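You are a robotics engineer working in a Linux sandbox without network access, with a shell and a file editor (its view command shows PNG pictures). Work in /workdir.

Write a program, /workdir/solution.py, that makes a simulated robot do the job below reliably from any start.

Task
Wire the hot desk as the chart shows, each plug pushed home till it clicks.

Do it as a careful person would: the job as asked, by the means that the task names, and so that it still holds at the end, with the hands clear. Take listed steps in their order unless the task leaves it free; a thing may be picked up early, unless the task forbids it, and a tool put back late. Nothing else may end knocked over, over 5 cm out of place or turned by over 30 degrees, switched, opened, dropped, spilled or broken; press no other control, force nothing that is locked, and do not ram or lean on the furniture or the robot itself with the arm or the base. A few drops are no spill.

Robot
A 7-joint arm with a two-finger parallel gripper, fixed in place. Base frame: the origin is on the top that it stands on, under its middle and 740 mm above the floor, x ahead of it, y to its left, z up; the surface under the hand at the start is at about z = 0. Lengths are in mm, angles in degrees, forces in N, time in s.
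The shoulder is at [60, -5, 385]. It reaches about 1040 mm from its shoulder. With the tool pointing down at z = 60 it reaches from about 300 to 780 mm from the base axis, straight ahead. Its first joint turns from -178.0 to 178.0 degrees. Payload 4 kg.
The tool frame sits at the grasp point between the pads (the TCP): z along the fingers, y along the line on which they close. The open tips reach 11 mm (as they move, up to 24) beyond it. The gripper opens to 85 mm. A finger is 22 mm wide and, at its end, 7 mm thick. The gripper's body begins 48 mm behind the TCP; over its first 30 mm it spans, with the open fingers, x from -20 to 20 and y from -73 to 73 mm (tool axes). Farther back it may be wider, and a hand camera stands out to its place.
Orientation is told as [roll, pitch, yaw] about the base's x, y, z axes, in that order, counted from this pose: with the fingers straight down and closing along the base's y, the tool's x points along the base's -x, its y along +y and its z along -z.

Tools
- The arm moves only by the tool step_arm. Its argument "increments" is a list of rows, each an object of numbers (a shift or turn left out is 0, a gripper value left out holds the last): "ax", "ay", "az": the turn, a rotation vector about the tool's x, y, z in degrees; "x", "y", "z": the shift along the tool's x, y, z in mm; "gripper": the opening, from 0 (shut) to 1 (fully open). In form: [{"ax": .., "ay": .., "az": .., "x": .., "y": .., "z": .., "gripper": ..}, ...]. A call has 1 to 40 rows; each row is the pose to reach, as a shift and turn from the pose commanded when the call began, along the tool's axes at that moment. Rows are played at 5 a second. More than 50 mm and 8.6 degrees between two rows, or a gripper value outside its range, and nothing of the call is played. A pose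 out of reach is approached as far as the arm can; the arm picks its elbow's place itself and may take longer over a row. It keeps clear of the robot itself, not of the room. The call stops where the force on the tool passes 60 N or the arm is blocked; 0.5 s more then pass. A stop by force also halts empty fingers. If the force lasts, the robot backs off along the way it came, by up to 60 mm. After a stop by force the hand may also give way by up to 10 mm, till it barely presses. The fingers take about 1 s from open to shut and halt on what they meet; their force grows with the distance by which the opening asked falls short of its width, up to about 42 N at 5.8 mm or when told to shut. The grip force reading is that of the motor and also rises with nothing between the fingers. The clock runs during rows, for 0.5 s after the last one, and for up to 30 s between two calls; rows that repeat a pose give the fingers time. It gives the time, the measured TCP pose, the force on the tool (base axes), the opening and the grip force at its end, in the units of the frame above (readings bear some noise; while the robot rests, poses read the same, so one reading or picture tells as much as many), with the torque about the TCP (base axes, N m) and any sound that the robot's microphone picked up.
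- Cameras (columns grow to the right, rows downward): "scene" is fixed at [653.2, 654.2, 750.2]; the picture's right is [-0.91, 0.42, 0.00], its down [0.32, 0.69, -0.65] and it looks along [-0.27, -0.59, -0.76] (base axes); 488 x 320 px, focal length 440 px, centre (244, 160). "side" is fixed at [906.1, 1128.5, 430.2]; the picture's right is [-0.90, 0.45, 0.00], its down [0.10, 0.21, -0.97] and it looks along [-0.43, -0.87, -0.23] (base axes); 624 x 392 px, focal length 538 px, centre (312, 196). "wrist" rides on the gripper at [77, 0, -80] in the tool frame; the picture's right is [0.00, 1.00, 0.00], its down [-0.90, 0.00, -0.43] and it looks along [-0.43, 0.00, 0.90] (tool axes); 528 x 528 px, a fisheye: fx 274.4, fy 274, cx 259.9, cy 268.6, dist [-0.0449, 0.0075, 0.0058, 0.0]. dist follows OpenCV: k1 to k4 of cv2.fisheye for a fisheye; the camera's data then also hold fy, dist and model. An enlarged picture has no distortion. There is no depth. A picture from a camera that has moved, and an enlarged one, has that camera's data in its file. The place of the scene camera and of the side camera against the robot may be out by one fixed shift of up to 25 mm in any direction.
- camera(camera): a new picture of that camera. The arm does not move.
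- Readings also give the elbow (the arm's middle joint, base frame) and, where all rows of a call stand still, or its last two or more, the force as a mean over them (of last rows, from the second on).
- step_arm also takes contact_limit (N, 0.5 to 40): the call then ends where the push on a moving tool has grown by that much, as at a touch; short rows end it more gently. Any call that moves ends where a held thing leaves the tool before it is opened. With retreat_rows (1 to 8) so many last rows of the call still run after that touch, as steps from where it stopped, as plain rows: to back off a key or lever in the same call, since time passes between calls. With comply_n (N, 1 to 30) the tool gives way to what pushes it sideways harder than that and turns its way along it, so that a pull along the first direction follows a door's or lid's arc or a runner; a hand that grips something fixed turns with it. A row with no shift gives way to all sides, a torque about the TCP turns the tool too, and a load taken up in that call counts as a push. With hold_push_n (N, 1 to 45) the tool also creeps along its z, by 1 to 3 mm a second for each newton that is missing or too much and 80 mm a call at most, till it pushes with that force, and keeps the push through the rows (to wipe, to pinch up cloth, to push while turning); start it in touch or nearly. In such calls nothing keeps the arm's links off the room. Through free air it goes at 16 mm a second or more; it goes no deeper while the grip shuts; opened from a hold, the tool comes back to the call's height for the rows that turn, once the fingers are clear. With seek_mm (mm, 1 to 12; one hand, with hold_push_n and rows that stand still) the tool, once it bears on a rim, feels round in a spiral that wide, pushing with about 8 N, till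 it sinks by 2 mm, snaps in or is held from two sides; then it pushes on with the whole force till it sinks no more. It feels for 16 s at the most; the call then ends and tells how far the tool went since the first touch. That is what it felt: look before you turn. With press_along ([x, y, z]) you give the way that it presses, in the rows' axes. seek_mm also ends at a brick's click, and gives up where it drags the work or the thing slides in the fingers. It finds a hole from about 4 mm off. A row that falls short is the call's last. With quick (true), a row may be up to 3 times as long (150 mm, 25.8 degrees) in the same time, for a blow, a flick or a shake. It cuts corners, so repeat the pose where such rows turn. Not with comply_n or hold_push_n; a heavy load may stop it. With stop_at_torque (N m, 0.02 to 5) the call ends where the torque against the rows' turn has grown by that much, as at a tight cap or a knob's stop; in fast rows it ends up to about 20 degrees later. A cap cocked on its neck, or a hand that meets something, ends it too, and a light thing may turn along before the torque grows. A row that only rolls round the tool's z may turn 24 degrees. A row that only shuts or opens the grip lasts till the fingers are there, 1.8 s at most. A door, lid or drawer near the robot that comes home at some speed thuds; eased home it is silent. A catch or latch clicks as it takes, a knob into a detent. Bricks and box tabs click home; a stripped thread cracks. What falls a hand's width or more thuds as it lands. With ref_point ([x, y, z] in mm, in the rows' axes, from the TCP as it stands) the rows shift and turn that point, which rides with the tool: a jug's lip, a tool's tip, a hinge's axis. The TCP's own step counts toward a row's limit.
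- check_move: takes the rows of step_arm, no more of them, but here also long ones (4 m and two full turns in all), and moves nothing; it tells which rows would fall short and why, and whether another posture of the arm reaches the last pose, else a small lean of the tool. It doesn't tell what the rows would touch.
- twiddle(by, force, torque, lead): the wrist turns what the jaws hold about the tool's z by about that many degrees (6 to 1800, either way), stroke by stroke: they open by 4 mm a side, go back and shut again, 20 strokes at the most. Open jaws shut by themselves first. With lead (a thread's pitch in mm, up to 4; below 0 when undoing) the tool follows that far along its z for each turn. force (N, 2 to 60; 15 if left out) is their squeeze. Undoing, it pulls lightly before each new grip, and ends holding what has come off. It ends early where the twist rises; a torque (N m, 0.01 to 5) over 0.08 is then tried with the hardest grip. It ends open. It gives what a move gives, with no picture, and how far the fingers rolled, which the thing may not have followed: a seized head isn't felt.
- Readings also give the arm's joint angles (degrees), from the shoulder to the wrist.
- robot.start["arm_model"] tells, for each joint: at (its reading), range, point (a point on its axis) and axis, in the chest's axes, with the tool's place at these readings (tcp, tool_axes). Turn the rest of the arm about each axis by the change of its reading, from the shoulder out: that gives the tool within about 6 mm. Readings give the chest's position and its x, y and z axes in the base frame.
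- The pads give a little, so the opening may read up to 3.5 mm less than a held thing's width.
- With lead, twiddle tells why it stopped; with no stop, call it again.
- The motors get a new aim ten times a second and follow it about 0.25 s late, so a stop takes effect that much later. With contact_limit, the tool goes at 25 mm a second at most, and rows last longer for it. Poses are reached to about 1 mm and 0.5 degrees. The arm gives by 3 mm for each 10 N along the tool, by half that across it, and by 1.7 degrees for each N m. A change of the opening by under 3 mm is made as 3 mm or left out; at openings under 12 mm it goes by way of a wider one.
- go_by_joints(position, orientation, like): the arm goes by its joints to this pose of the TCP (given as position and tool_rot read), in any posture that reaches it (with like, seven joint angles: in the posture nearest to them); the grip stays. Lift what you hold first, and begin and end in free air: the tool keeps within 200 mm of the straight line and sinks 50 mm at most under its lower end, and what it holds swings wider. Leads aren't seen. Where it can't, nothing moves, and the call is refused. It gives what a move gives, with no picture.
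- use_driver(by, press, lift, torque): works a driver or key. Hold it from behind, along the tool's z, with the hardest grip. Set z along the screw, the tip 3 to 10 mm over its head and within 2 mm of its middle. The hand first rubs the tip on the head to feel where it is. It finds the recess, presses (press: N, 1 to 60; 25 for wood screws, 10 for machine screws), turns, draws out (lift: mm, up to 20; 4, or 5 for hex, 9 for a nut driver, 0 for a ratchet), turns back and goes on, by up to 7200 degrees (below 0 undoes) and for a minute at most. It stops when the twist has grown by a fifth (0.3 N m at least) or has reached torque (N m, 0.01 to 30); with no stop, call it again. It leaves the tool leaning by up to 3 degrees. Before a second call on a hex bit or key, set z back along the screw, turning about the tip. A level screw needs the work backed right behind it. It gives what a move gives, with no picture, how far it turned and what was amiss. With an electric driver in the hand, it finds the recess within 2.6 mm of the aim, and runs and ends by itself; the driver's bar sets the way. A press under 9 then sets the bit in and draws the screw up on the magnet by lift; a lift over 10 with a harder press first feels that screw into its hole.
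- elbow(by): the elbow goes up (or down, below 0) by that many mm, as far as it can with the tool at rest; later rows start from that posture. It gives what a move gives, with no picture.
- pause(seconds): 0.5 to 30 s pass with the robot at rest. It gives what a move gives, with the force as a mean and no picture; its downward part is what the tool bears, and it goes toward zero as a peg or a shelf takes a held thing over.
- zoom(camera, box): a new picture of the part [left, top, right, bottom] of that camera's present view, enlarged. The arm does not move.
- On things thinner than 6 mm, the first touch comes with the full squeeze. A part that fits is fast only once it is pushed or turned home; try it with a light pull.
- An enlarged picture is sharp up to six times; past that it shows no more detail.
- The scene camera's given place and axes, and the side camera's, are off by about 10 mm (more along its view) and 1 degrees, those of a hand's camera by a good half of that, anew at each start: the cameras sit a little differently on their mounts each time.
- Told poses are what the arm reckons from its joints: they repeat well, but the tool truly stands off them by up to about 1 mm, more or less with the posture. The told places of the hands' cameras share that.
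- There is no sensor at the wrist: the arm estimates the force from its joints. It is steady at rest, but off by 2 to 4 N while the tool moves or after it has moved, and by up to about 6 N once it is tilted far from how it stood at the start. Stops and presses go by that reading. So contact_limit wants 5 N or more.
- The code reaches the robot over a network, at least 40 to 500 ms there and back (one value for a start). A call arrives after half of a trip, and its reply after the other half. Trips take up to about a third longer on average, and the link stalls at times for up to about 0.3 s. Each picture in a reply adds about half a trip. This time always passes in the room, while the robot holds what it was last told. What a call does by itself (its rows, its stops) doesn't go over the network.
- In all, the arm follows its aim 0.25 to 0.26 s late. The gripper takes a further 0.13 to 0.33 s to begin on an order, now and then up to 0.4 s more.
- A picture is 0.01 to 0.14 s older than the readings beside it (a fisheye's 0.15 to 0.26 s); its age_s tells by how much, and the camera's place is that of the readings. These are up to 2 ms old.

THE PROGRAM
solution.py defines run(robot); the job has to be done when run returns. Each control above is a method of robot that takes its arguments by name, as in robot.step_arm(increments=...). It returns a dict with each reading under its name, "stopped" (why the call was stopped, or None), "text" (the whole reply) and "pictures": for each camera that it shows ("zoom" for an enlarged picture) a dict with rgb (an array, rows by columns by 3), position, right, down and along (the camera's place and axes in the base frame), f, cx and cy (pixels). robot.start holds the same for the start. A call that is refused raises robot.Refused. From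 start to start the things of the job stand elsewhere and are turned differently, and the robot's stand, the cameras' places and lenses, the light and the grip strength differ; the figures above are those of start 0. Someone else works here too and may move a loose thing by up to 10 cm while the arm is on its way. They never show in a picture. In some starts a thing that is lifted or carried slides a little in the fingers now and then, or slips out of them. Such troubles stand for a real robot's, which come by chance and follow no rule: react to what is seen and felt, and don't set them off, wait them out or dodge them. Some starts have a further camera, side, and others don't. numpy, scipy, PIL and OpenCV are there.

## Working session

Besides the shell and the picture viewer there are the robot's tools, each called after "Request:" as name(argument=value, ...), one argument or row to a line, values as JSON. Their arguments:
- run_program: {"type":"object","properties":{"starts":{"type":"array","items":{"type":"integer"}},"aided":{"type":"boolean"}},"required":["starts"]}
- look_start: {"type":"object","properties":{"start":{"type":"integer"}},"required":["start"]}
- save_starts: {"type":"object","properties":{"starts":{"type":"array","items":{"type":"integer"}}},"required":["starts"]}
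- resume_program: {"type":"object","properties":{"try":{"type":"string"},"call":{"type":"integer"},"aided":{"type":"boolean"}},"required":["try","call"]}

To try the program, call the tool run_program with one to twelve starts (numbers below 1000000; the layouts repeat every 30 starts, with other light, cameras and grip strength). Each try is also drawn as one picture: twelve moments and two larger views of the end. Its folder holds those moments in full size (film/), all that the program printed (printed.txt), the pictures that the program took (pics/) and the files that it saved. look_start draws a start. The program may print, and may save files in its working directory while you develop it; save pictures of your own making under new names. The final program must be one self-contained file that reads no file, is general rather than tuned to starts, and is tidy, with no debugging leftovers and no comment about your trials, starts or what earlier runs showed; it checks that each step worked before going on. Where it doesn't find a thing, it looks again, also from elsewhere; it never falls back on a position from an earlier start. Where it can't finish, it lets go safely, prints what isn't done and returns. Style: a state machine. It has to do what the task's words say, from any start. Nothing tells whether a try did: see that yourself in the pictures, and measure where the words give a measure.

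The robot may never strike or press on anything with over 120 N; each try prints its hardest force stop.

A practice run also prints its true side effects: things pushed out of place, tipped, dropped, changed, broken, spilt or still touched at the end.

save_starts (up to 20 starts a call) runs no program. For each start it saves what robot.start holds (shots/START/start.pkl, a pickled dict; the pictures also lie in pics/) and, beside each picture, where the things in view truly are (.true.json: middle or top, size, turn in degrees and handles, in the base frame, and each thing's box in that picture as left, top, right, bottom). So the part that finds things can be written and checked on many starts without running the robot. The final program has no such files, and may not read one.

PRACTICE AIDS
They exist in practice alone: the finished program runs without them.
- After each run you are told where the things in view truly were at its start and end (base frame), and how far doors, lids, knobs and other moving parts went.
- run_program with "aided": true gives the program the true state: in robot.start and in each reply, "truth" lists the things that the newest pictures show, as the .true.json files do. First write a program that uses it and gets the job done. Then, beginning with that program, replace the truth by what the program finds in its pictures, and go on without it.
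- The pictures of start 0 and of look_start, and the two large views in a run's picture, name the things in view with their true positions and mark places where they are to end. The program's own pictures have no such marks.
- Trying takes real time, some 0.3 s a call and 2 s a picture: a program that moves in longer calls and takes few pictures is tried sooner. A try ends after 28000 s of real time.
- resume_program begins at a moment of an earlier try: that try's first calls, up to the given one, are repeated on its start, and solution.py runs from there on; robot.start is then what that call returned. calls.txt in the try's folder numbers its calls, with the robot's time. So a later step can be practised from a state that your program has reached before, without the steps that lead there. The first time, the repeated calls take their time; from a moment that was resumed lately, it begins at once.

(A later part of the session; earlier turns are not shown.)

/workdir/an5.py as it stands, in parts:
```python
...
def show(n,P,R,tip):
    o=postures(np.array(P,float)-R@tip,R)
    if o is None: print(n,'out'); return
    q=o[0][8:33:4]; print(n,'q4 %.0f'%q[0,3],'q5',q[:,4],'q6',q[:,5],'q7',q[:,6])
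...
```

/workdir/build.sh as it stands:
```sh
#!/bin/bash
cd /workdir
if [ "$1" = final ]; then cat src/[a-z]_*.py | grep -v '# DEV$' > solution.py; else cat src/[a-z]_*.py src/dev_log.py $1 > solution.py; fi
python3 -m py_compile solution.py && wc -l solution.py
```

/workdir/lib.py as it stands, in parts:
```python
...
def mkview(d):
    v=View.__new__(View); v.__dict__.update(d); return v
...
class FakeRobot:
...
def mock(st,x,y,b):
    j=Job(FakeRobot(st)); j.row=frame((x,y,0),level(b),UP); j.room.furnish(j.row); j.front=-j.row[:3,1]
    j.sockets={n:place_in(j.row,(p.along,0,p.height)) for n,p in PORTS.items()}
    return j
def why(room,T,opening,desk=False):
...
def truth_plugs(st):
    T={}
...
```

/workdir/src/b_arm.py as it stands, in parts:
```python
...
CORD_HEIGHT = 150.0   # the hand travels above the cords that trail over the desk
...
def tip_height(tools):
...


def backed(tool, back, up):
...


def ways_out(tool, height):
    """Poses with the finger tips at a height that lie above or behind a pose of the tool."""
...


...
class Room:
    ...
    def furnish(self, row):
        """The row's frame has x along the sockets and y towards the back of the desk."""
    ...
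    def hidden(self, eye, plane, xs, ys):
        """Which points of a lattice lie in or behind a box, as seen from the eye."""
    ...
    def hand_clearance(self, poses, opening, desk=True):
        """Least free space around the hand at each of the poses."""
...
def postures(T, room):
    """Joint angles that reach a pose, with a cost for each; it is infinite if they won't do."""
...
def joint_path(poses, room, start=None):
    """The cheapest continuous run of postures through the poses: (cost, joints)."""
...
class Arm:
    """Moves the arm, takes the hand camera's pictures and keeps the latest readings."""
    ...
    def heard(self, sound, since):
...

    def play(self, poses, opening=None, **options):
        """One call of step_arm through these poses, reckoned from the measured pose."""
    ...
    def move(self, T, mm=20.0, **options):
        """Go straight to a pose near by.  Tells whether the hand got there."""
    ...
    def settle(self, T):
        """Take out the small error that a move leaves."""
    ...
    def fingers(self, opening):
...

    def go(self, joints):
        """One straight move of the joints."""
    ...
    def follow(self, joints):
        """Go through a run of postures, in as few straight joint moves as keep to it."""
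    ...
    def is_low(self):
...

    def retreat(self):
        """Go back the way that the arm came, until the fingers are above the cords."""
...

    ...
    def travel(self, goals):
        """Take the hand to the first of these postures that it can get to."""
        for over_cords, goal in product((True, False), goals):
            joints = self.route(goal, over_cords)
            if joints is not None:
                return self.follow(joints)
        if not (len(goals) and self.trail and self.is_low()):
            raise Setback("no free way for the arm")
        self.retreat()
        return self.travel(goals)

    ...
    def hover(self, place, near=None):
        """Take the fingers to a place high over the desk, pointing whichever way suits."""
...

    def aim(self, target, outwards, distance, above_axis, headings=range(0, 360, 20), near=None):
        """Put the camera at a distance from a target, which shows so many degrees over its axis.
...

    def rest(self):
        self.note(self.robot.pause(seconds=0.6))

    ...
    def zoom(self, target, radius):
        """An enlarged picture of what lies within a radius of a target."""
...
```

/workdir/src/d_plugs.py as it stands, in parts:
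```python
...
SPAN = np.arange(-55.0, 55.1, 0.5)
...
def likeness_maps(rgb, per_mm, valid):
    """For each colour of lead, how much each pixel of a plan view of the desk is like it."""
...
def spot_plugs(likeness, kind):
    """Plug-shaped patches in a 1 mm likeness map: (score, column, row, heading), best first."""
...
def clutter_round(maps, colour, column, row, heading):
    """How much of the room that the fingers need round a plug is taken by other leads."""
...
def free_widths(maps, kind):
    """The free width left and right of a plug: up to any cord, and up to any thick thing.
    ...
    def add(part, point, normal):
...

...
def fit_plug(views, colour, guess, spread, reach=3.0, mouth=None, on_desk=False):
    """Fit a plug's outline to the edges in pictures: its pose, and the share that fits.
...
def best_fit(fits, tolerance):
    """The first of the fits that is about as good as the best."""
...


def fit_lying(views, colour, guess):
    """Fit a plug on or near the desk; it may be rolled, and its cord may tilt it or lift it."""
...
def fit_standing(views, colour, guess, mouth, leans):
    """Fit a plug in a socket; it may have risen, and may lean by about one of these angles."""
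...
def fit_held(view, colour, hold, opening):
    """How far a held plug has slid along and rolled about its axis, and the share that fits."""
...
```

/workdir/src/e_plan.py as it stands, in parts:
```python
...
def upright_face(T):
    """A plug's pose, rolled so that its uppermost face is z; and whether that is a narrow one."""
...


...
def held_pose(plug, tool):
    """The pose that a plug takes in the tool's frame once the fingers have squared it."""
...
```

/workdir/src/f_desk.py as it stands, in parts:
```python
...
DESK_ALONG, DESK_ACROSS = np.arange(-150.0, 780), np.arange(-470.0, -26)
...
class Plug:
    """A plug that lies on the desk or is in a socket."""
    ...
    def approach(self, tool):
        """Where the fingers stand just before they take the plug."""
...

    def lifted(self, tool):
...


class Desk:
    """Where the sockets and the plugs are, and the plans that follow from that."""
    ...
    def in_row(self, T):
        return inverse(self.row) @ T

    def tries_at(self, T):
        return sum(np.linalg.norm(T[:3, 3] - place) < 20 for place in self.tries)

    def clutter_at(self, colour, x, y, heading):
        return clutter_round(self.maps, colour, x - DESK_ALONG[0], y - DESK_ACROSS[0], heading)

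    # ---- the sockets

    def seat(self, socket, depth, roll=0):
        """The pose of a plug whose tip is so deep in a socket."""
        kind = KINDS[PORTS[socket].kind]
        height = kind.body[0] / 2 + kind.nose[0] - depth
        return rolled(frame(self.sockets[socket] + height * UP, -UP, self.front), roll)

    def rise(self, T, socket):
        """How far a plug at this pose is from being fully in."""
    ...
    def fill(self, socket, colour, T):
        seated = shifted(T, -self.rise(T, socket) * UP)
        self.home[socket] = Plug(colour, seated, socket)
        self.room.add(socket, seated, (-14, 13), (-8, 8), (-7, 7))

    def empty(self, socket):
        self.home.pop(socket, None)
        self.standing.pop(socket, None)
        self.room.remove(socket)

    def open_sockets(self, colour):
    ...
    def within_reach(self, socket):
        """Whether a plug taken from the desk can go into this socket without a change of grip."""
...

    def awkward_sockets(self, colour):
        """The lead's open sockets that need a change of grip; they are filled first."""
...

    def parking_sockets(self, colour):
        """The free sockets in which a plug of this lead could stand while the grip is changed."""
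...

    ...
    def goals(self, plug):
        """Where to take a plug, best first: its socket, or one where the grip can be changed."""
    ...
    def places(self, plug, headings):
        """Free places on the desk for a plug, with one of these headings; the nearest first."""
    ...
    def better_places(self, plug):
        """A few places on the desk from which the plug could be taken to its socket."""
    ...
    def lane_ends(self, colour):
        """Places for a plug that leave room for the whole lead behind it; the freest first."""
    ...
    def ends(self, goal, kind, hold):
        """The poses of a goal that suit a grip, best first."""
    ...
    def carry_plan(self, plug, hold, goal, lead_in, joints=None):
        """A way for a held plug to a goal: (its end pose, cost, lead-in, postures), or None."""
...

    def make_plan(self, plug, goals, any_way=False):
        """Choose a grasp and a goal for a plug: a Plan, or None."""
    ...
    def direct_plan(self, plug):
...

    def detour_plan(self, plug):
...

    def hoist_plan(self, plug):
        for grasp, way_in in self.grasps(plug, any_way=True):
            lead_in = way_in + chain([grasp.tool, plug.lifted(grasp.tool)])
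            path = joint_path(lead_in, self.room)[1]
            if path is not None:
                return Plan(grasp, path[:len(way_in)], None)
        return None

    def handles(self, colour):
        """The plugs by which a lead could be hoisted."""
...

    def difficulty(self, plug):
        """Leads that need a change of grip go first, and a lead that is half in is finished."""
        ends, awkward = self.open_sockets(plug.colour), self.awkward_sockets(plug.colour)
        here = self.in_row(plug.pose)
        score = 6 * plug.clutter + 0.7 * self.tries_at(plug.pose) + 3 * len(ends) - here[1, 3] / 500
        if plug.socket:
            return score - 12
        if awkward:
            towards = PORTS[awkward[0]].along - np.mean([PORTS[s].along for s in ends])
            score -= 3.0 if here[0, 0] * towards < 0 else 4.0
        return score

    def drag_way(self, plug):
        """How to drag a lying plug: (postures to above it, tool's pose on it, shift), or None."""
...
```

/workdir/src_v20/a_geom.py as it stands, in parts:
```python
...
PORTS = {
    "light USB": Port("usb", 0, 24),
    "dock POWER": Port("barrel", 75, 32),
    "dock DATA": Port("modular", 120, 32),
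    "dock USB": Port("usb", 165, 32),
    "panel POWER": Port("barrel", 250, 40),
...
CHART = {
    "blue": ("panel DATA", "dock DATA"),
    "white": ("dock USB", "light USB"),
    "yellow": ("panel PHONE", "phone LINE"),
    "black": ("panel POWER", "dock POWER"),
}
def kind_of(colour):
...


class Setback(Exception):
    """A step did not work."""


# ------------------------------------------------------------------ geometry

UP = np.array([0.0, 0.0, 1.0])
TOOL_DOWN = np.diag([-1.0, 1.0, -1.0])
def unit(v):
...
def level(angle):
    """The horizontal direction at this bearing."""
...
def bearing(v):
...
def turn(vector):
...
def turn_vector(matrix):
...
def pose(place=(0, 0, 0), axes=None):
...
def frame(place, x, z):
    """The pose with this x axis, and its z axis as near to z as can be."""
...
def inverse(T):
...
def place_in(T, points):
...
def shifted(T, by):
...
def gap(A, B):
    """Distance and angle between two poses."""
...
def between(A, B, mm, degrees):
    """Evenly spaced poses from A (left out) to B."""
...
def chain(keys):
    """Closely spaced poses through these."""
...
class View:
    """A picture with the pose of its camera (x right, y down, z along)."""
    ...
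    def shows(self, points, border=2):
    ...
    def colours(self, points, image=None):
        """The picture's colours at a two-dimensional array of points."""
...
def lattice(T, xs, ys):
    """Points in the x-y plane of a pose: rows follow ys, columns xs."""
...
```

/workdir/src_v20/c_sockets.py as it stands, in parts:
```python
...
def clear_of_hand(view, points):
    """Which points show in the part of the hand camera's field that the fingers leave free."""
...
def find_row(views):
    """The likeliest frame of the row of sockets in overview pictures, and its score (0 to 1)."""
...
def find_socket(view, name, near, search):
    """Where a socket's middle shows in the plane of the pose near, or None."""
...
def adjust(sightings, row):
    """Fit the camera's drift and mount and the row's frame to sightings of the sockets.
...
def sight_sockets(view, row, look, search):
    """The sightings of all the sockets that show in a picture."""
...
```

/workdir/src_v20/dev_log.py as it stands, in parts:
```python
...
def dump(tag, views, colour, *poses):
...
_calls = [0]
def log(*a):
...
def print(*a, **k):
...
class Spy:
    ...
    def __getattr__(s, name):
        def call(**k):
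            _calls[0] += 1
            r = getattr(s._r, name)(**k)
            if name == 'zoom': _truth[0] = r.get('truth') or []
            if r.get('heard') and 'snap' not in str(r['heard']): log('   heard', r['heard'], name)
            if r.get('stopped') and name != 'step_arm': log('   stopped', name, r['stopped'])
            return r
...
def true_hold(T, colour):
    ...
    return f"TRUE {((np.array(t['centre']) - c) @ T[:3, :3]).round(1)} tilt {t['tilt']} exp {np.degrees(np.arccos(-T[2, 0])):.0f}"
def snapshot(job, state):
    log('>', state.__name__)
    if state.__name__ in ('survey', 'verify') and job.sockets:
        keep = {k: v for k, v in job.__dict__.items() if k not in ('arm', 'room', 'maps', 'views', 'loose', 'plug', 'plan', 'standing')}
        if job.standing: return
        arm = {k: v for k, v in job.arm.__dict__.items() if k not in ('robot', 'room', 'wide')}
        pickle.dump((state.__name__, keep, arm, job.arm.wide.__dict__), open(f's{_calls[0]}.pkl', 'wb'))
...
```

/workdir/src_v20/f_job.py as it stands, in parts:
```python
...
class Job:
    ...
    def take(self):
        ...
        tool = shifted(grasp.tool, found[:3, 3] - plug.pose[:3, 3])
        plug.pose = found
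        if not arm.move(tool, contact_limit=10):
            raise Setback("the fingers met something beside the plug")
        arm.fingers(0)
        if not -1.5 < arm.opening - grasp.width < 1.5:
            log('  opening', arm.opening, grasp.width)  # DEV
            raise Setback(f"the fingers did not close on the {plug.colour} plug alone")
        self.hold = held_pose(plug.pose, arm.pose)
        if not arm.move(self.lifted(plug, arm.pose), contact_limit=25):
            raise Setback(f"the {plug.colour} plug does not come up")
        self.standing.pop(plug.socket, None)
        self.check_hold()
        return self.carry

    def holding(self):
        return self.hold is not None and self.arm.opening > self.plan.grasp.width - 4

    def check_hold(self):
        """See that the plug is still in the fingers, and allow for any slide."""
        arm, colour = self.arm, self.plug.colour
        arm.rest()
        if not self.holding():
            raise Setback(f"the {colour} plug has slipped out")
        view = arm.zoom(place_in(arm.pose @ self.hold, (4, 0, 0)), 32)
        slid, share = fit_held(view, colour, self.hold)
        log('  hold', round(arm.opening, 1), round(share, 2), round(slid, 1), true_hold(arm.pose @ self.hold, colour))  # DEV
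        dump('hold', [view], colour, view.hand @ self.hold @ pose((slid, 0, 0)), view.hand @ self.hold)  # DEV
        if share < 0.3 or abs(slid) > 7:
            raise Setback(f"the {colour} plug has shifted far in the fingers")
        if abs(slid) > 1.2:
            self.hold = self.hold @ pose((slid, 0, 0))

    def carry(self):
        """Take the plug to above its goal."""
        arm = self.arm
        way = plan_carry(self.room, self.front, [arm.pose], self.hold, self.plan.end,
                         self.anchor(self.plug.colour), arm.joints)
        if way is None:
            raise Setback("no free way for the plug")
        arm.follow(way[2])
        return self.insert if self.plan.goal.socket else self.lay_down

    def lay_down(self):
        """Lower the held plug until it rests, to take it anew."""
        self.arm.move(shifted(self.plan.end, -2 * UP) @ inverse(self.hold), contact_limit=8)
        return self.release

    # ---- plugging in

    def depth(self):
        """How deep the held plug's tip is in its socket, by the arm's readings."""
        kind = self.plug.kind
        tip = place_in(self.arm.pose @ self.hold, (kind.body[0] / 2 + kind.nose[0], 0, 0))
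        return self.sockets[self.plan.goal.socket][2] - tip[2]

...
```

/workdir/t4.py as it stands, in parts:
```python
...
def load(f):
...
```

```bash
cd /workdir && python3 - <<'E'
p='src/f_desk.py'
s=open(p).read()
s=s.replace('''    def hoist_plan(self, plug):''','''    def aside_plan(self, plug):
        return self.make_plan(plug, self.places(plug, (0, 180))[:20])

    def hoist_plan(self, plug):''')
s=s.replace('''    def difficulty(self, plug):''','''    def blockers(self, colour):
        """The plugs that fill every socket in which this lead could have its grip changed."""
        if (not self.awkward_sockets(colour) or self.parking_sockets(colour)
                or any(plug.kind == kind_of(colour) for plug in self.standing.values())):
            return []
        return [plug for socket, plug in self.home.items()
                if plug.kind == kind_of(colour) and self.within_reach(socket)]

    def difficulty(self, plug):''')
open(p,'w').write(s)
E
cat > src/g_job.py <<'E'
# ------------------------------------------------------------------ the state machine

MOST_SETBACKS = 30
MOST_PICKS = 70
PATIENCE = 6       # how many picks a lead gets for one click before it is laid out anew
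HOME_WITHIN = 2.2  # a plug that stands higher than this is not home
HANGING = 440.0    # from this height a lead hangs clear of the desk


class Job:
    """Each state is a method that does one step, checks it and returns the next state."""

    def __init__(self, robot):
        self.arm = Arm(robot)
        self.room = self.arm.room
        self.row = self.desk = None
        self.setbacks = 0
        self.picks = dict.fromkeys(CHART, 0)   # for each lead, since its last click
        self.heeded = 0          # how many of the sounds heard have been dealt with
        self.plug = None         # the plug being worked on
        self.planners = ()       # the kinds of plan that may be made for it
        self.plan = None
        self.views = []          # the close pictures of it
        self.hold = None         # its pose in the tool's frame while it is held
        self.end = None          # where it is being carried

    def run(self):
        state = self.find_devices
        while state and self.setbacks < MOST_SETBACKS + 5:
            snapshot(self, state)  # DEV
            try:
                state = state()
            except (Setback, self.arm.robot.Refused, ValueError) as trouble:
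                print(f"{state.__name__}: {trouble}")
                trace(trouble)  # DEV
                self.setbacks += 1
                state = self.recover
        if state:
            self.arm.fingers(30)
        missing = [f"{colour} lead at {socket}" for colour, ends in CHART.items()
                   for socket in ends if self.desk is None or socket not in self.desk.home]
        print("Not done: " + ", ".join(missing) if missing else "All plugs are home.")

    # ---- finding the sockets

    def find_devices(self):
        """Look down on the desk from several places until the row of sockets shows."""
        arm, views = self.arm, []
        arm.move(shifted(arm.pose, max(0, 400 - arm.pose[2, 3]) * UP), mm=40, opening=30)
        for direction, top in ((22, 22), (40, 130), (0, 270), (-25, 0), (65, 65)):
            target = 540 * level(direction)
            if arm.try_aim(target, [UP, UP - 0.2 * level(direction)], 520, 20,
                           top + np.arange(-30, 31, 15)):
                views += [arm.zoom(target + side * arm.pose[:3, 1], 270) for side in (-170, 170)]
                score, self.row = find_row(views)
                log('row', score, self.row[:3, 3], bearing(self.row[:3, 0]), arm.joints)  # DEV
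                if score > 0.6:
                    self.room.furnish(self.row)
                    return self.measure_sockets
        raise Setback("the sockets are not in sight")

    def measure_sockets(self):
        """Sight the sockets from many sides, which also calibrates the camera's mount."""
        arm, sightings, misses = self.arm, [], [np.inf]
        looks = [(150, (0, -0.25, 1), 90), (380, (0, -0.6, 1), 90), (380, (-0.3, -0.1, 1), 0),
                 (150, (0.2, -0.2, 1), 180), (280, (0, -0.3, 1), 270), (80, (0, -0.6, 1), 45),
                 (420, (0.2, -0.3, 1), 180), (300, (0, -0.9, 1), 270)]
        for look, (along, outward, top) in enumerate(looks):
            row = self.row
            headings = bearing(row[:3, 0]) + top + np.arange(-30, 31, 15)
            if not arm.try_aim(place_in(row, (along, 0, 35)), [row[:3, :3] @ outward], 320, 14,
                               headings):
                continue
            for middle, radius in ((82, 110), (325, 105), (490, 60)):
                if abs(middle - along) < 220:
                    view = arm.zoom(place_in(row, (middle, 0, 35)), radius)
                    sightings += sight_sockets(view, row, look, 21)
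            if len(sightings) > 3:
                arm.drift, arm.mount_error, self.row, misses = adjust(sightings, row)
        log('drift', arm.drift, 'looks', len({s[1] for s in sightings}), 'miss', round(np.median(misses), 2), round(max(misses), 2), 'row', self.row[:3, 3], round(bearing(self.row[:3, 0]), 2))  # DEV
        if len({sighting[1] for sighting in sightings}) < 3 or np.median(misses) > 0.6:
            raise Setback("the sockets do not show well enough")
        self.room.furnish(self.row)
        self.desk = Desk(self.room, self.row)
        return self.survey

    # ---- choosing a plug

    def plan_view(self, view, plane, xs, ys):
        """Likeness maps of a lattice of points, without what hand and devices hide."""
        points = lattice(plane, xs, ys)
        valid = clear_of_hand(view, points) & ~self.room.hidden(view.eye, plane, xs, ys)
        if valid.mean() < 0.02:
            return dict.fromkeys(CHART, np.zeros(valid.shape, np.float32))
        return likeness_maps(view.colours(points), 1 / (xs[1] - xs[0]), valid)

    def spot_on_desk(self, view):
        """The plugs that seem to lie on the desk in a picture, each with a score."""
        desk, plane, xs, ys = self.desk, self.row @ pose((0, 0, 9)), DESK_ALONG, DESK_ACROSS
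        maps, spots = self.plan_view(view, plane, xs, ys), []
        for colour in CHART:
            desk.maps[colour] = np.maximum(desk.maps[colour], maps[colour])
            for score, x, y, heading in spot_plugs(maps[colour], kind_of(colour)):
                T = plane @ pose((xs[x], ys[y], 0), turn([0, 0, heading]))
                plug = Plug(colour, T, clutter=clutter_round(maps, colour, x, y, heading))
                spots.append((score - 0.08 * desk.tries_at(T), plug))
        return spots

    def survey(self):
        """Find the plugs that lie on the desk, from more places if some do not show."""
        arm, desk, row = self.arm, self.desk, self.row
        if len(desk.home) == 2 * len(CHART) or arm.heard("pop", self.heeded):
            return self.verify
        desk.maps, desk.loose = dict.fromkeys(CHART, 0), []
        lengthwise = bearing(desk.front) + np.array([0, 20, -20, 180, 160, 200])
        outwards = [UP + k * row[:3, 0] for k in (0, -0.2, 0.2, -0.4)]
        spots, looks = [], 0
        for above, targets, radius in ((290, (70, 290, 510), 200), (520, (520,), 260),
                                       (80, (80,), 260), (300, (300,), 260)):
            if not arm.try_aim(place_in(row, (above, -180, 0)), outwards, 480, 22,
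                               lengthwise if len(targets) > 1 else range(0, 360, 20)):
                continue
            looks += 1
            for along in targets:
                spots += self.spot_on_desk(arm.zoom(place_in(row, (along, -180, 0)), radius))
            if desk.sort_out(spots) > 0.78:
                break
        for plug in desk.loose: log('  spot', plug.colour, desk.in_row(plug.pose)[:2, 3].round(), round(bearing(desk.in_row(plug.pose)[:3, 0])), round(float(plug.clutter), 2))  # DEV
        if not looks:
            raise Setback("the desk cannot be looked at")
        for colour in CHART:
            if desk.missing(colour) == 1 and all(plug.colour != colour for plug in desk.loose):
                log('  astray', colour)  # DEV
                self.picks[colour] += PATIENCE if looks > 1 else 2
        return self.choose

    def begin(self, plug, *planners):
        """Take up a plug if the first of the planners finds a way."""
        self.plug, self.planners, self.plan = plug, planners, planners[0](plug)
        if not self.plan: log('  no plan', planners[0].__name__, plug.colour, self.desk.in_row(plug.pose)[:2, 3].round(), round(bearing(self.desk.in_row(plug.pose)[:3, 0])))  # DEV
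        return self.plan is not None

    def begin_hoist(self, colour):
        return any(self.begin(plug, self.desk.hoist_plan) for plug in self.desk.handles(colour))

    def choose(self):
        """Pick the plug to deal with next, and the way to deal with it."""
        desk = self.desk
        if len(desk.tries) >= MOST_PICKS:
            return self.finish
        for colour in filter(desk.open_sockets, CHART):
            if any(self.begin(plug, desk.aside_plan) for plug in desk.blockers(colour)):
                return self.inspect
            if self.picks[colour] >= PATIENCE and self.begin_hoist(colour):
                return self.inspect
        options = [(desk.difficulty(plug) + 0.9 * detour, detour, plug)
                   for plug in [*desk.standing.values(), *desk.loose] if desk.goals(plug)
                   for detour in (False, True)]
        for _, detour, plug in sorted(options, key=lambda option: option[0]):
            self.plug = plug
            if desk.tries_at(plug.pose) % 3 == 2 and desk.drag_way(plug):
                return self.drag
            if not detour:
                if self.begin(plug, desk.direct_plan, desk.detour_plan):
                    return self.inspect
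            elif self.begin(plug, desk.detour_plan):
                self.planners = (desk.direct_plan, desk.detour_plan)
                return self.inspect
            elif desk.drag_way(plug):
                return self.drag
            elif self.begin_hoist(plug.colour):
                return self.inspect
        raise Setback("no plug can be taken to its socket")

    def count_try(self):
        self.desk.tries.append(self.plug.pose[:3, 3])
        self.picks[self.plug.colour] += 1

    def drag(self):
        """Press the shut fingers on a plug that they cannot get round, and draw it into the open."""
        arm = self.arm
        self.count_try()
        way, tool, pull = self.desk.drag_way(self.plug)
        arm.fingers(0)
        arm.travel(way[:1])
        arm.follow(way)
        arm.settle(shifted(tool, 20 * UP))
        arm.move(shifted(tool, -4 * UP), contact_limit=5)
        log('  drag touch', self.plug.colour, tip_height(arm.pose), arm.force)  # DEV
        arm.play(between(arm.pose, shifted(arm.pose, pull), 4, 1), hold_push_n=6,
                 press_along=(-arm.pose[2, :3]).tolist())
        log('  dragged', tip_height(arm.pose), arm.force, arm.stopped)  # DEV
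        arm.move(shifted(arm.pose, 40 * UP), contact_limit=15)
        arm.fingers(30)
        return self.survey

    # ---- taking a plug

    def inspect_standing(self):
        arm, desk, plug = self.arm, self.desk, self.plug
        mouth = desk.sockets[plug.socket]
        slants = np.roll((0, -0.5, 0.5, -1), 1 - desk.tries_at(plug.pose))
        arm.aim(plug.pose[:3, 3], [desk.front + UP + k * self.row[:3, 0] for k in slants], 230, 10,
                near=self.plan.postures[0])
        self.views = [arm.zoom(plug.pose[:3, 3], 40)]
        found, share = fit_standing(self.views, plug.colour, plug.pose, mouth, (0, 9, -9, 18, -18))
        if share > 0.5:
            plug.pose = found
        elif self.shows_empty(self.views[0], plug.socket) or desk.tries_at(plug.pose) > 3:
            desk.empty(plug.socket)
        return share

    def inspect_lying(self):
        arm, plug, near = self.arm, self.plug, self.plan.postures[0]
        ahead = plug.pose[:3, 0]
        arm.aim(plug.pose[:3, 3], [UP - k * ahead for k in (0.15, 0.4, -0.2, 0.7)], 250, 10,
                near=near)
        view = arm.zoom(plug.pose[:3, 3], 55)
        plane, span = pose((*plug.pose[:2, 3], 9)), np.arange(-75.0, 76)
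        spots = spot_plugs(self.plan_view(view, plane, span, span)[plug.colour], plug.kind)
        if not spots:
            raise Setback(f"the {plug.colour} plug is no longer there")
        _, x, y, heading = min(spots, key=lambda spot: np.hypot(span[spot[1]], span[spot[2]]))
        plug.pose = plane @ pose((span[x], span[y], -2), turn([0, 0, heading]))
        ahead, side = plug.pose[:3, :2].T
        side = side if side @ self.desk.front > 0 else -side
        arm.aim(plug.pose[:3, 3], [UP + j * side - k * ahead for k in (0.15, 0.6)
                                   for j in (0.55, -0.55)], 250, 10, near=near)
        self.views = [view, arm.zoom(plug.pose[:3, 3], 40)]
        plug.pose, share = fit_lying(self.views, plug.colour, plug.pose)
        plane = frame((*plug.pose[:2, 3], 5), plug.pose[:3, 0] * (1, 1, 0), UP)
        plug.space = free_widths(self.plan_view(view, plane, SPAN, SPAN), plug.kind)
        return share

    def inspect(self):
        """Measure the plug from near by, and see how much room the fingers have."""
        plug = self.plug
        self.count_try()
        share = self.inspect_standing() if plug.socket else self.inspect_lying()
        log('  inspect', plug.colour, plug.socket or '', round(share, 2), self.desk.in_row(plug.pose)[:3, 3], round(bearing(self.desk.in_row(plug.pose)[:3, 0])), np.degrees(np.arcsin(plug.pose[2, :2])), np.round(plug.space, 1).tolist())  # DEV
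        dump('inspect', self.views, plug.colour, plug.pose)  # DEV
        if share <= 0.5:
            raise Setback(f"the {plug.colour} plug does not show clearly")
        self.plan = next(filter(None, (planner(plug) for planner in self.planners)), None)
        if self.plan is None:
            raise Setback(f"the {plug.colour} plug cannot be taken as it lies")
        log('  plan', self.plan.goal[1:] if self.plan.goal else 'HOIST', self.row[:3, :3].T @ self.plan.grasp.tool[:3, 2])  # DEV
        return self.take

    def take(self):
        """Bring the fingers round the plug, shut them and lift it."""
        arm, plug, grasp = self.arm, self.plug, self.plan.grasp
        arm.fingers(grasp.opening)
        arm.travel(self.plan.postures[:1])
        arm.follow(self.plan.postures)
        arm.settle(plug.approach(grasp.tool))
        arm.rest()
        view = arm.zoom(plug.pose[:3, 3], 35)
        if plug.socket:
            found, share = fit_plug(self.views + [view], plug.colour, plug.pose,
                                    (2, 1, 1, 3, 5, 5), mouth=self.desk.sockets[plug.socket])
        else:
            narrow = upright_face(plug.pose)[1]
            spread = (3, 0.1, 3, 0.3, 3, 0.1) if narrow else (3, 3, 0.1, 0.3, 0.1, 3)
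            found, share = fit_plug([view], plug.colour, plug.pose, spread)
        log('  last look', round(share, 2), (inverse(plug.pose) @ found)[:3, 3], turn_vector((inverse(plug.pose) @ found)[:3, :3]))  # DEV
        dump('last', [view], plug.colour, found)  # DEV
        if share < 0.45:
            raise Setback(f"the {plug.colour} plug has moved")
        tool = shifted(grasp.tool, found[:3, 3] - plug.pose[:3, 3])
        plug.pose = found
        if not arm.move(tool, contact_limit=10):
            raise Setback(f"the fingers met something beside the {plug.colour} plug")
        arm.fingers(0)
        if not plug.kind.body[2] - 1.5 < arm.opening < np.hypot(*plug.kind.body[1:]) + 1:
            log('  opening', arm.opening)  # DEV
            raise Setback(f"the fingers did not close on the {plug.colour} plug alone")
        if not arm.move(plug.lifted(arm.pose), contact_limit=25):
            raise Setback(f"the {plug.colour} plug does not come up")
        self.desk.empty(plug.socket)
        if self.plan.goal is None:
            return self.hoist
        self.check_hold()
        return self.carry
E
python3 - <<'E'
p='/workdir/src/g_job.py'
s=open(p).read()
s=s.replace('''        if not arm.move(plug.lifted(arm.pose), contact_limit=25):
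            raise Setback(f"the {plug.colour} plug does not come up")
        self.desk.empty(plug.socket)
''','''        hold = held_pose(plug.pose, arm.pose)
        if not arm.move(plug.lifted(arm.pose), contact_limit=25):
            arm.move(tool, contact_limit=10)
            raise Setback(f"the {plug.colour} plug does not come up")
        self.hold = hold
        self.desk.empty(plug.socket)
''')
s+='''
    def holding(self):
        return self.hold is not None and self.arm.opening > self.plug.kind.body[2] - 3

    def check_hold(self):
        """See that the plug is still in the fingers, and allow for any slide or roll."""
        arm, colour = self.arm, self.plug.colour
        arm.rest()
        if not self.holding():
            raise Setback(f"the {colour} plug has slipped out")
        view = arm.zoom(place_in(arm.pose @ self.hold, (4, 0, 0)), 36)
        slid, roll, share = fit_held(view, colour, self.hold, arm.opening)
        log('  hold', round(arm.opening, 1), round(share, 2), round(slid, 1), round(roll), true_hold(arm.pose @ self.hold, colour))  # DEV
        dump('hold', [view], colour, view.hand @ self.hold @ pose((slid, 0, 0), turn([roll, 0, 0])))  # DEV
        self.hold = self.hold @ pose((slid * (abs(slid) > 1.2), 0, 0),
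                                     turn([roll * (abs(roll) > 3), 0, 0]))
        if self.plan.goal.socket and (share < 0.4 or abs(slid) > 7):
            raise Setback(f"the {colour} plug has shifted far in the fingers")
        return roll

    def plan_carry(self, goal):
        """The postures that take the held plug to above a goal, or None."""
        arm = self.arm
        way = self.desk.carry_plan(self.plug, self.hold, goal, [arm.pose], arm.joints)
        if way:
            self.plan, self.end = self.plan._replace(goal=goal), way[0]
        return way and way[3]

    def carry(self):
        """Take the plug to above its goal."""
        way = self.plan_carry(self.plan.goal)
        if way is None:
            raise Setback(f"no free way for the {self.plug.colour} plug")
        self.arm.follow(way)
        return self.insert if self.plan.goal.socket else self.lay_down

    # ---- putting a plug down

    def hoist(self):
        """Lift the held plug until its lead hangs free, and lay the lead out on the open desk."""
        arm, desk, plug = self.arm, self.desk, self.plug
        self.picks[plug.colour] = 0
        x, y, _ = desk.in_row(arm.pose)[:3, 3]
        arm.hover(place_in(self.row, (np.clip(x, 80, 520), np.clip(y, -200, -40), HANGING)))
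        for socket in CHART[plug.colour]:
            desk.standing.pop(socket, None)
        for goal in desk.lane_ends(plug.colour):
            for end in desk.ends(goal, plug.kind, self.hold):
                tool = end @ inverse(self.hold)
                descent = chain([shifted(tool, 130 * UP), shifted(tool, 50 * UP), tool])
                joints = joint_path(descent, self.room)[1]
                if joints is not None and self.room.hand_clearance(descent, 30.0, False).min() > 5:
                    behind = end[:3, 3] - 280 * goal.poses[0][:3, 0]
                    arm.hover(np.array([*behind[:2], HANGING]), joints[0])
                    arm.travel(joints[:1])
                    arm.follow(joints[:-2])
                    self.plan, self.end = self.plan._replace(goal=goal), end
                    return self.lay_down
        raise Setback(f"no place to lay the {plug.colour} lead")

    def put_back(self):
        """Find a place on the desk for the held plug."""
        arm, desk = self.arm, self.desk
        arm.move(shifted(arm.pose, max(0, 90 - tip_height(arm.pose)) * UP), contact_limit=25)
        held = Plug(self.plug.colour, arm.pose @ self.hold)
        for goal in [*desk.better_places(held), *desk.places(held, range(0, 360, 45))[:60]]:
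            if self.plan_carry(goal) is not None:
                return self.carry
        self.plan = self.plan._replace(goal=desk.lane_ends(held.colour)[0])
        return self.hoist

    def lay_down(self):
        """Lower the held plug until it rests, to take it anew."""
        self.arm.move(shifted(self.end, -2 * UP) @ inverse(self.hold), contact_limit=8)
        return self.release

    def withdraw(self):
        """Draw the open fingers back from their work, then away from the sockets and up."""
        arm, start = self.arm, self.arm.pose
        outs = (110, 50, 0) if self.desk.in_row(start)[1, 3] > -25 else (0,)
        least = min(self.room.hand_clearance(start, arm.opening) - 1, 2)
        for out, (back, up) in product(outs, ((50, 0), (25, 25), (0, 40))):
            clear = backed(start, back, up)
            for T in ways_out(shifted(clear, out * self.desk.front), CORD_HEIGHT):
                poses = chain([start, clear, T])
                if (self.room.hand_clearance(poses, arm.opening).min() > least
                        and joint_path(poses, self.room, arm.joints)[1] is not None):
                    done = arm.move(clear, contact_limit=12) and arm.move(T, contact_limit=12)
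                    if not done: log('  withdraw stopped', arm.stopped, arm.force)  # DEV
                    return
        log('  retreat')  # DEV
        arm.retreat()

    def release(self):
        """Let go and get clear."""
        self.arm.fingers(self.arm.opening + 14)
        self.hold = None
        self.withdraw()
        self.desk.loose = []
        return self.choose if self.desk.standing else self.survey

    # ---- plugging in

    def depth(self):
        """How deep the held plug's tip is in its socket, by the arm's readings."""
        rise = self.desk.rise(self.arm.pose @ self.hold, self.plan.goal.socket)
        return self.plug.kind.nose[0] - rise

    def press(self, T, force, **options):
        """Go to a pose while pushing straight down."""
        self.arm.play(between(self.arm.pose, T, 20, 4) + [T] * 7, hold_push_n=force,
                      press_along=(-self.arm.pose[2, :3]).tolist(), **options)

    def insert(self):
        """Lower the plug with a light push, and feel round if its nose lands on the rim."""
        arm, plug, (_, socket, final) = self.arm, self.plug, self.plan.goal
        entered = 0.28 * plug.kind.nose[0]
        for aside in (0, 3, -3):
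            start = self.end @ pose((0, 0, aside))
            if not arm.move(shifted(start, 12 * UP) @ inverse(self.hold), contact_limit=15):
                raise Setback(f"something is in the way above {socket}")
            if abs(self.check_hold()) > 15:
                return self.carry
            arm.move(start @ inverse(self.hold), contact_limit=8)
            aimed = arm.pose
            self.press(aimed, 9)
            log('  light', socket, round(self.depth(), 1), (inverse(self.end) @ arm.pose @ self.hold)[1:3, 3])  # DEV
            if self.depth() > entered:
                self.press(shifted(arm.pose, (arm.pose - aimed)[:3, 3] * (1, 1, 0)), 9)
            else:
                self.press(arm.pose, 9, seek_mm=5)
                log('  seek', round(self.depth(), 1), (inverse(self.end) @ arm.pose @ self.hold)[1:3, 3], str(arm.stopped)[17:170])  # DEV
            if self.depth() > entered:
                return self.push_home if final else self.park
            arm.move(shifted(arm.pose, 8 * UP), contact_limit=30)
        raise Setback(f"the {plug.colour} plug does not find {socket}")

    def park(self):
        """Leave the plug standing in the socket, short of its latch, to take it with another grip."""
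        arm, socket = self.arm, self.plan.goal.socket
        for force in (12, 14):
            if self.depth() < 0.6 * self.plug.kind.nose[0]:
                self.press(arm.pose, force)
        log('  parked', round(self.depth(), 1))  # DEV
        self.desk.standing[socket] = Plug(self.plug.colour, arm.pose @ self.hold, socket)
        return self.release

    def push_home(self):
        """Push the plug straight in until it clicks; if it sticks, rock it to and fro."""
        arm, plug, socket = self.arm, self.plug, self.plan.goal.socket
        since = len(arm.sounds)
        pivot = pose(self.desk.sockets[socket], arm.pose[:3, :3])
        from_pivot = inverse(pivot) @ arm.pose
        for force, angle in [(16, 0), (22, 0), (25, 0), (25, 3), (25, -3), (25, 6), (25, -6),
                             (25, 9), (25, -9), (31, 0), (31, 3), (31, -3)]:
            T = pivot @ pose(axes=turn([0, angle, 0])) @ from_pivot
            T[2, 3] = arm.pose[2, 3]
            self.press(T, force)
            if force > 16: log('  push', socket, force, angle, round(self.depth(), 1), arm.sounds[since:], (inverse(self.end) @ arm.pose @ self.hold)[1:3, 3])  # DEV
            if arm.heard("snap", since):
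                self.press(arm.pose, 20)
                self.desk.fill(socket, plug.colour, self.end)
                self.picks[plug.colour] = 0
                return self.release
            if not self.holding():
                break
        raise Setback(f"the {plug.colour} plug does not click into {socket}")

    # ---- checking the work

    def shows_empty(self, view, socket):
        near = pose(self.desk.sockets[socket], self.row[:3, :3])
        return find_socket(view, socket, near, 4) is not None

    def look_at(self, plug):
        """Where a plug that has clicked in stands now, or None if it has left its socket."""
        arm, desk = self.arm, self.desk
        mouth, fits = desk.sockets[plug.socket], []
        for slant in (None, 0, -0.5, 0.5):
            if slant is not None and not arm.try_aim(
                    mouth, [desk.front + k * UP + slant * self.row[:3, 0] for k in (0.8, 1.3, 2)],
                    270, 10):
                continue
            camera = arm.pose @ arm.mount
            ray = unit(mouth - camera[:3, 3])
            if ray @ camera[:3, 2] < 0.85 or ray[2] < -0.92 or ray @ desk.front > -0.3:
                continue
            view = arm.zoom(plug.pose[:3, 3], 38)
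            if self.shows_empty(view, plug.socket):
                return None
            T, share = fit_standing([view], plug.colour, plug.pose, mouth, (0,))
            log('  seen', plug.socket, slant, round(share, 2), round(desk.rise(T, plug.socket), 1))  # DEV
            dump('seen', [view], plug.colour, T)  # DEV
            if share > 0.55 and desk.rise(T, plug.socket) < HOME_WITHIN:
                return T
            fits.append((T, share))
        T, share = best_fit(fits, 0) if fits else (plug.pose, 1)
        return T if share > 0.55 else plug.pose if share > 0.25 else None

    def verify(self):
        """See that the plugs are still home, and take up again any that is not."""
        desk = self.desk
        self.heeded = len(self.arm.sounds)
        for socket, plug in sorted(desk.home.items(), key=lambda item: PORTS[item[0]].along):
            T = self.look_at(plug)
            if T is None or desk.rise(T, socket) >= HOME_WITHIN:
                print(f"The {plug.colour} plug has come loose from {socket}.")
                desk.empty(socket)
                if T is not None:
                    desk.standing[socket] = Plug(plug.colour, T, socket)
        if len(desk.home) < 2 * len(CHART) or self.arm.heard("pop", self.heeded):
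            return self.survey
        return self.finish

    def finish(self):
        """Leave the hand open and high over the front of the desk."""
        if self.desk:
            self.arm.hover(place_in(self.row, (280, -200, 350)))
        return None

    def recover(self):
        """After a setback: put down what is held, get the hand clear and look again."""
        arm = self.arm
        if self.holding():
            if self.plan.goal is None or self.plan.goal.socket:
                return self.put_back
            if self.desk.in_row(arm.pose)[1, 3] < -50:
                arm.move(shifted(arm.pose, (20 - tip_height(arm.pose)) * UP), contact_limit=8)
        self.hold = None
        arm.fingers(max(arm.opening, 30))
        if self.desk and arm.is_low():
            self.withdraw()
        if self.setbacks >= MOST_SETBACKS:
            return self.finish
        return self.survey if self.desk else self.find_devices


def run(robot):
    Job(robot).run()
'''
open(p,'w').write(s)
p='/workdir/src/f_desk.py'
s=open(p).read()
s=s.replace('''    # ---- the sockets
''','''    def sort_out(self, spots):
        """Keep the likeliest of the (score, plug) spots as the loose plugs; the lowest score."""
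        self.loose, scores = [], []
        for score, plug in sorted(spots, key=lambda spot: -spot[0]):
            same = [other.pose for other in self.loose if other.colour == plug.colour]
            if (score > 0.5 and len(same) < self.missing(plug.colour)
                    and all(gap(T, plug.pose)[0] > 20 for T in same)):
                self.loose.append(plug)
                scores.append(score)
        return min(scores, default=1) * (len(scores) == sum(map(self.missing, CHART)))

    # ---- the sockets
''')
open(p,'w').write(s)
p='/workdir/src/b_arm.py'
s=open(p).read()
s=s.replace('''    def rest(self):''','''    def try_aim(self, *look):
        """Aim the camera if there is a way to; tells whether there was."""
        try:
            self.aim(*look)
        except NoWay:
            return False
        return True

    def rest(self):''')
s=s.replace('raise Setback("no free way for the arm")','raise NoWay("no free way for the arm")')
open(p,'w').write(s)
p='/workdir/src/a_geom.py'
s=open(p).read()
s=s.replace('''    """A step did not work."""
''','''    """A step did not work."""


class NoWay(Setback):
    """The arm cannot get to where it was to go."""
''')
open(p,'w').write(s)
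p='/workdir/src/dev_log.py'
s=open(p).read()
s=s.replace('''            if r.get('stopped') and name != 'step_arm': log('   stopped', name, r['stopped'])''',
'''            if r.get('stopped') and (name != 'step_arm' or not ('contact_limit' in k or 'seek_mm' in k) or '60' in str(r['stopped'])): log('   stopped', name, str(r['stopped'])[:110], r.get('force'))''')
i=s.index('def snapshot'); 
s=s[:i]+'''import traceback
def trace(e):
    if not isinstance(e, Setback): log(''.join(traceback.format_exception(e))[-900:])
def plain(p): return dict(p.__dict__, kind=None)
def snapshot(job, state):
    log('>', state.__name__)
    if state.__name__ in ('survey', 'verify') and job.desk:
        d = job.desk
        arm = {k: v for k, v in job.arm.__dict__.items() if k not in ('robot', 'room', 'wide')}
        pickle.dump((state.__name__, job.row, job.picks, job.heeded, d.tries, [plain(p) for p in d.home.values()], [plain(p) for p in d.standing.values()], arm, job.arm.wide.__dict__), open(f's{_calls[0]}.pkl', 'wb'))
RESUME = None
def tweak(job): pass
def run(robot):
    if not RESUME:
        return Job(Spy(robot)).run()
    name, row, picks, heeded, tries, home, standing, a, wide = pickle.load(open(RESUME, 'rb'))
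    _calls[0] = int(RESUME.split('/s')[-1][:-4])
    spy = Spy(robot)
    w = View.__new__(View); w.__dict__.update(wide)
    class Stub: start = {'pictures': {'wrist': dict(rgb=w.rgb, right=[1, 0, 0], down=[0, 1, 0], along=[0, 0, 1], position=[0, 0, 0], f=1, cx=0, cy=0)}, 'position': [0, 0, 0], 'tool_rot': [0, 0, 0], 'joint angles': [0] * 7, 'gripper_width': 0, 'force': [0, 0, 0], 'stopped': None}
    job = Job(Stub); job.arm.__dict__.update(a); job.arm.wide = w; job.arm.robot = spy
    job.row, job.picks, job.heeded = row, picks, heeded
    job.room.furnish(row); job.desk = Desk(job.room, row); job.desk.tries = tries
    for p in home: job.desk.fill(p['socket'], p['colour'], p['pose'])
    for p in standing: job.desk.standing[p['socket']] = Plug(p['colour'], p['pose'], p['socket'])
    job.find_devices = getattr(job, name)
    tweak(job)
    job.run()
'''
open(p,'w').write(s)
p='/workdir/lib.py'
s=open(p).read()
s=s.replace('''    j=Job(FakeRobot(st)); j.row=frame((x,y,0),level(b),UP); j.room.furnish(j.row); j.front=-j.row[:3,1]
    j.sockets={n:place_in(j.row,(p.along,0,p.height)) for n,p in PORTS.items()}
''','''    j=Job(FakeRobot(st)); j.row=frame((x,y,0),level(b),UP); j.room.furnish(j.row); j.desk=Desk(j.room,j.row)
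    j.desk.maps={c:np.zeros((len(DESK_ACROSS),len(DESK_ALONG)),np.float32) for c in CHART}
''')
open(p,'w').write(s)
E
cd /workdir; ./build.sh; cat > t13.py <<'E'
from lib import *
# standing fits on dumps
for f,sock in [('020_start1/d023','panel SPARE'),('020_start1/d024','panel SPARE'),('020_start1/d025','panel SPARE'),('020_start1/d027','panel SPARE'),('020_start1/d035','panel PHONE'),('020_start1/d039','panel SPARE'),('020_start5/d076','dock POWER'),('020_start5/d068','light USB'),('020_start5/d080','light USB'),('020_start5/d069','dock POWER'),('020_start5/d081','dock POWER'),('020_start5/d071','dock USB'),('020_start5/d083','dock USB')]:
    tag,views,colour,poses=pickle.load(open(glob.glob(f'runs/{f}*')[0],'rb')); views=[mkview(v) for v in views]
    j=mock(1,*( (285.2,384.9,0) if 'start1' in f else (284.4,383.9,0.1))); d=j.desk
    t=time.time()
    g=d.seat(sock,7.6 if colour=='yellow' else kind_of(colour).nose[0])
    T,share=fit_standing(views,colour,g,d.sockets[sock],(0,9,-9,18,-18) if tag=='inspect' else (0,))
    print(f,tag,colour,round(share,2),round(d.rise(T,sock),1),turn_vector((inverse(g)@T)[:3,:3]),j.shows_empty(views[0],sock),round(time.time()-t,1))
E
python3 t13.py
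```

```text
2087 solution.py
020_start1/d023 inspect yellow 0.62 11.5 [ -6.25 -13.01  -4.2 ] False 1.6
020_start1/d024 inspect yellow 0.64 11.6 [ -4.93 -13.03  -4.53] False 2.1
020_start1/d025 inspect yellow 0.61 11.2 [ -5.86 -13.45  -4.56] False 1.7
020_start1/d027 inspect yellow 0.62 11.7 [ -4.68 -13.59  -4.66] False 1.9
020_start1/d035 inspect yellow 1.0 6.0 [-0.17 -0.39  0.05] False 1.9
020_start1/d039 inspect yellow 0.25 2.7 [1.43 9.7  1.99] True 1.8
020_start5/d076 inspect black 0.93 5.9 [-0.66 -0.52  0.05] False 1.9
020_start5/d068 seen white 0.88 0.7 [-0.06 -0.89 -0.09] False 0.3
020_start5/d080 seen white 0.85 0.1 [ 0.66 -0.42 -0.88] False 0.3
020_start5/d069 seen black 0.89 5.4 [-0.85 -4.95  0.28] False 0.2
020_start5/d081 seen black 0.93 -0.5 [ 0.63  0.79 -0.49] False 0.3
020_start5/d071 seen white 0.76 1.1 [ 0.96 -1.23  2.67] False 0.3
020_start5/d083 seen white 0.83 1.4 [-0.95 -0.22  3.35] False 0.4
```

```bash
cd /workdir && cat > t14.py <<'E'
from lib import *
import re,os
for run in sys.argv[1:]:
    L=open(f'runs/{run}/log.txt').read()
    m=re.search(r'row \[\s*([-\d.]+)\s+([-\d.]+)\s+([-\d.]+)\s*\] ([-\d.]+)\n',L[L.index('drift'):])
    x,y,z,b=map(float,m.groups()); j=mock(1,x,y,b); j.row[2,3]=z; d=Desk(j.room,j.row); out=[]
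    for f in sorted(glob.glob(f'runs/{run}/d*_seen.pkl')):
        tag,views,colour,poses=pickle.load(open(f,'rb')); views=[mkview(v) for v in views]
        sock=min(PORTS,key=lambda s:np.linalg.norm(d.sockets[s][:2]-poses[0][:2,3]))
        g=frame(d.sockets[sock]+13*UP,-UP,poses[0][:3,2])
        T,share=fit_standing(views,colour,g,d.sockets[sock],(0,))
        out.append(f'{sock}:{share:.2f}/{d.rise(T,sock):.1f}')
    print(run,*out)
E
python3 t14.py 017_start0 017_start3 020_start6 020_start5; grep -E 'push|light' runs/020_start5/log.txt | sed -n '28,33p' | cut -c1-120
```

```text
017_start0
017_start3
020_start6 light USB:0.88/-0.1 dock POWER:0.80/-1.5 dock DATA:1.00/-0.5 dock USB:0.94/-0.6 panel POWER:0.92/0.3 panel DATA:1.00/-0.5 panel PHONE:0.94/-0.2 phone LINE:1.00/0.2
020_start5 dock DATA:0.02/-0.0 dock DATA:1.00/-0.1 dock USB:0.97/1.2 panel DATA:0.93/0.7 panel PHONE:1.00/-0.7 phone LINE:1.00/-0.5 light USB:0.88/0.7 dock POWER:0.89/5.5 dock DATA:1.00/1.2 dock USB:0.76/1.1 panel POWER:0.92/-0.4 panel DATA:1.00/-0.6 panel PHONE:0.94/-0.3 phone LINE:1.00/-0.7 light USB:0.85/0.1 dock POWER:0.93/-0.5 dock DATA:1.00/-0.4 dock USB:0.80/1.4 panel POWER:1.00/-0.7 panel DATA:1.00/-0.6 panel PHONE:1.00/0.1 phone LINE:1.00/-1.1
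[48 c456]   push 16 0 9.1 [] [-0.44  0.29] [-4.42 -5.31 14.7 ]
[48 c457]   push 22 0 13.3 ['snap'] [-0.29  0.09] [-5.53 -6.44 20.18]
[80 c701]   light panel POWER 2.9 [0.56 0.32]
[80 c702] > push_home
[80 c703]   push 16 0 5.3 [] [0.43 0.42] [-3.43 -1.05 14.39]
[80 c704]   push 22 0 9.7 ['snap'] [0.61 0.46] [-6.46 -5.   20.06]
```

```bash
cd /workdir && python3 - <<'E'
def sub(path, old, new):
    s=open(path).read()
    assert s.count(old)==1, (path, old, s.count(old))
    open(path,'w').write(s.replace(old,new))
g='src/g_job.py'
sub(g,'''HOME_WITHIN = 2.2  # a plug that stands higher than this is not home
''','')
sub(g,'''        self.heeded = 0 ''','''        self.pressed = set()     # the sockets whose plugs were given a second push
        self.heeded = 0 ''')
sub(g,'''        hold = held_pose(plug.pose, arm.pose)
        if not arm.move(plug.lifted''','''        hold = held_pose(plug.pose, arm.pose)
        if (plug.socket and self.plan.goal and self.plan.goal.socket == plug.socket
                and self.desk.rise(plug.pose, plug.socket) < plug.kind.nose[0] - 4):
            self.hold, self.end = hold, plug.pose
            self.pressed.add(plug.socket)
            return self.push_home
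        if not arm.move(plug.lifted''')
sub(g,'''            if arm.heard("snap", since):
''','''            clicked_before = plug.socket == socket and force > 22
            if arm.heard("snap", since) or clicked_before and self.depth() > plug.kind.nose[0]:
''')
sub(g,'''    def look_at(self, plug):''','''    def is_home(self, T, socket):
        return self.desk.rise(T, socket) < (2.2 if socket in self.pressed else 1.2)

    def look_at(self, plug):''')
sub(g,'''share > 0.55 and desk.rise(T, plug.socket) < HOME_WITHIN:''','''share > 0.55 and self.is_home(T, plug.socket):''')
sub(g,'''T is None or desk.rise(T, socket) >= HOME_WITHIN:''','''T is None or not self.is_home(T, socket):''')
sub('src/f_desk.py','''        self.home[socket] = Plug(colour, seated, socket)
''','''        self.standing.pop(socket, None)
        self.home[socket] = Plug(colour, seated, socket)
''')
E
cat > lg.sh <<'E'
#!/bin/bash
grep -v -E 'spot|\] >|\] cal|\] row|last look' /workdir/runs/$1/log.txt | grep -v -E "${3:-XXX}" | sed -E 's/^\[[0-9]+ (c[0-9]+)\] +/\1 /; s/:? it sank and bears again.*/ ok/; s/  +/ /g; s/\[ /[/g; s/ \]/]/g; s/\[\[20.0, 20.0\], \[20.0, 20.0\]\]//; s/([0-9]\.[0-9])[0-9]+/\1/g; s/\. / /g; s/ None$//; s/ tilt.*//' | cut -c1-${2:-130}
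E
./build.sh; cat > t12.py <<'E'
from lib import *
# plans at the start layouts
for st,x,y,b in ((0,707,233.4,225),(21,285,385,0),(12,636.3,162.7,225)):
    j=mock(st,x,y,b); d=j.desk; out=[]; t=time.time()
    for p in truth_plugs(st):
        out.append(f"{p.colour[:3]}{d.in_row(p.pose)[:2,3].round()}:"+('-' if not d.goals(p) else 'D' if d.direct_plan(p) else 'r' if d.detour_plan(p) else '.')+('H' if d.hoist_plan(p) else '.'))
    print(st,*out,round(time.time()-t))
    for c,ends in CHART.items():
        for s in ends: d.fill(s,c,d.seat(s,0))
    print([ (s,bool(d.hoist_plan(p)),bool(d.aside_plan(p))) for s,p in d.home.items()],round(time.time()-t))
E
python3 t12.py
```

```text
2097 solution.py
0 blu[  97. -246.]:DH blu[ 492. -184.]:DH whi[  81. -155.]:DH whi[ 464. -250.]:DH yel[ 258. -154.]:rH yel[651. -56.]:rH bla[ 63. -92.]:DH bla[463. -56.]:rH 11
[('panel DATA', True, True), ('dock DATA', True, True), ('dock USB', True, True), ('light USB', True, True), ('panel PHONE', True, True), ('phone LINE', True, True), ('panel POWER', True, True), ('dock POWER', True, True)] 33
21 blu[  81. -197.]:DH blu[ 483. -153.]:DH whi[-43. -61.]:DH whi[ 341. -173.]:DH yel[176. -81.]:DH yel[581. -99.]:DH bla[  83. -118.]:DH bla[480. -67.]:rH 8
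[('panel DATA', True, True), ('dock DATA', True, True), ('dock USB', True, True), ('light USB', True, True), ('panel PHONE', True, True), ('phone LINE', True, False), ('panel POWER', True, True), ('dock POWER', True, True)] 89
12 blu[  54. -219.]:rH blu[ 459. -239.]:rH whi[ -32. -176.]:DH whi[ 368. -145.]:DH yel[ 126. -114.]:rH yel[ 531. -113.]:DH bla[139. -82.]:DH bla[540. -70.]:rH 16
[('panel DATA', True, True), ('dock DATA', True, True), ('dock USB', True, True), ('light USB', True, True), ('panel PHONE', True, True), ('phone LINE', True, True), ('panel POWER', True, True), ('dock POWER', True, True)] 45
```

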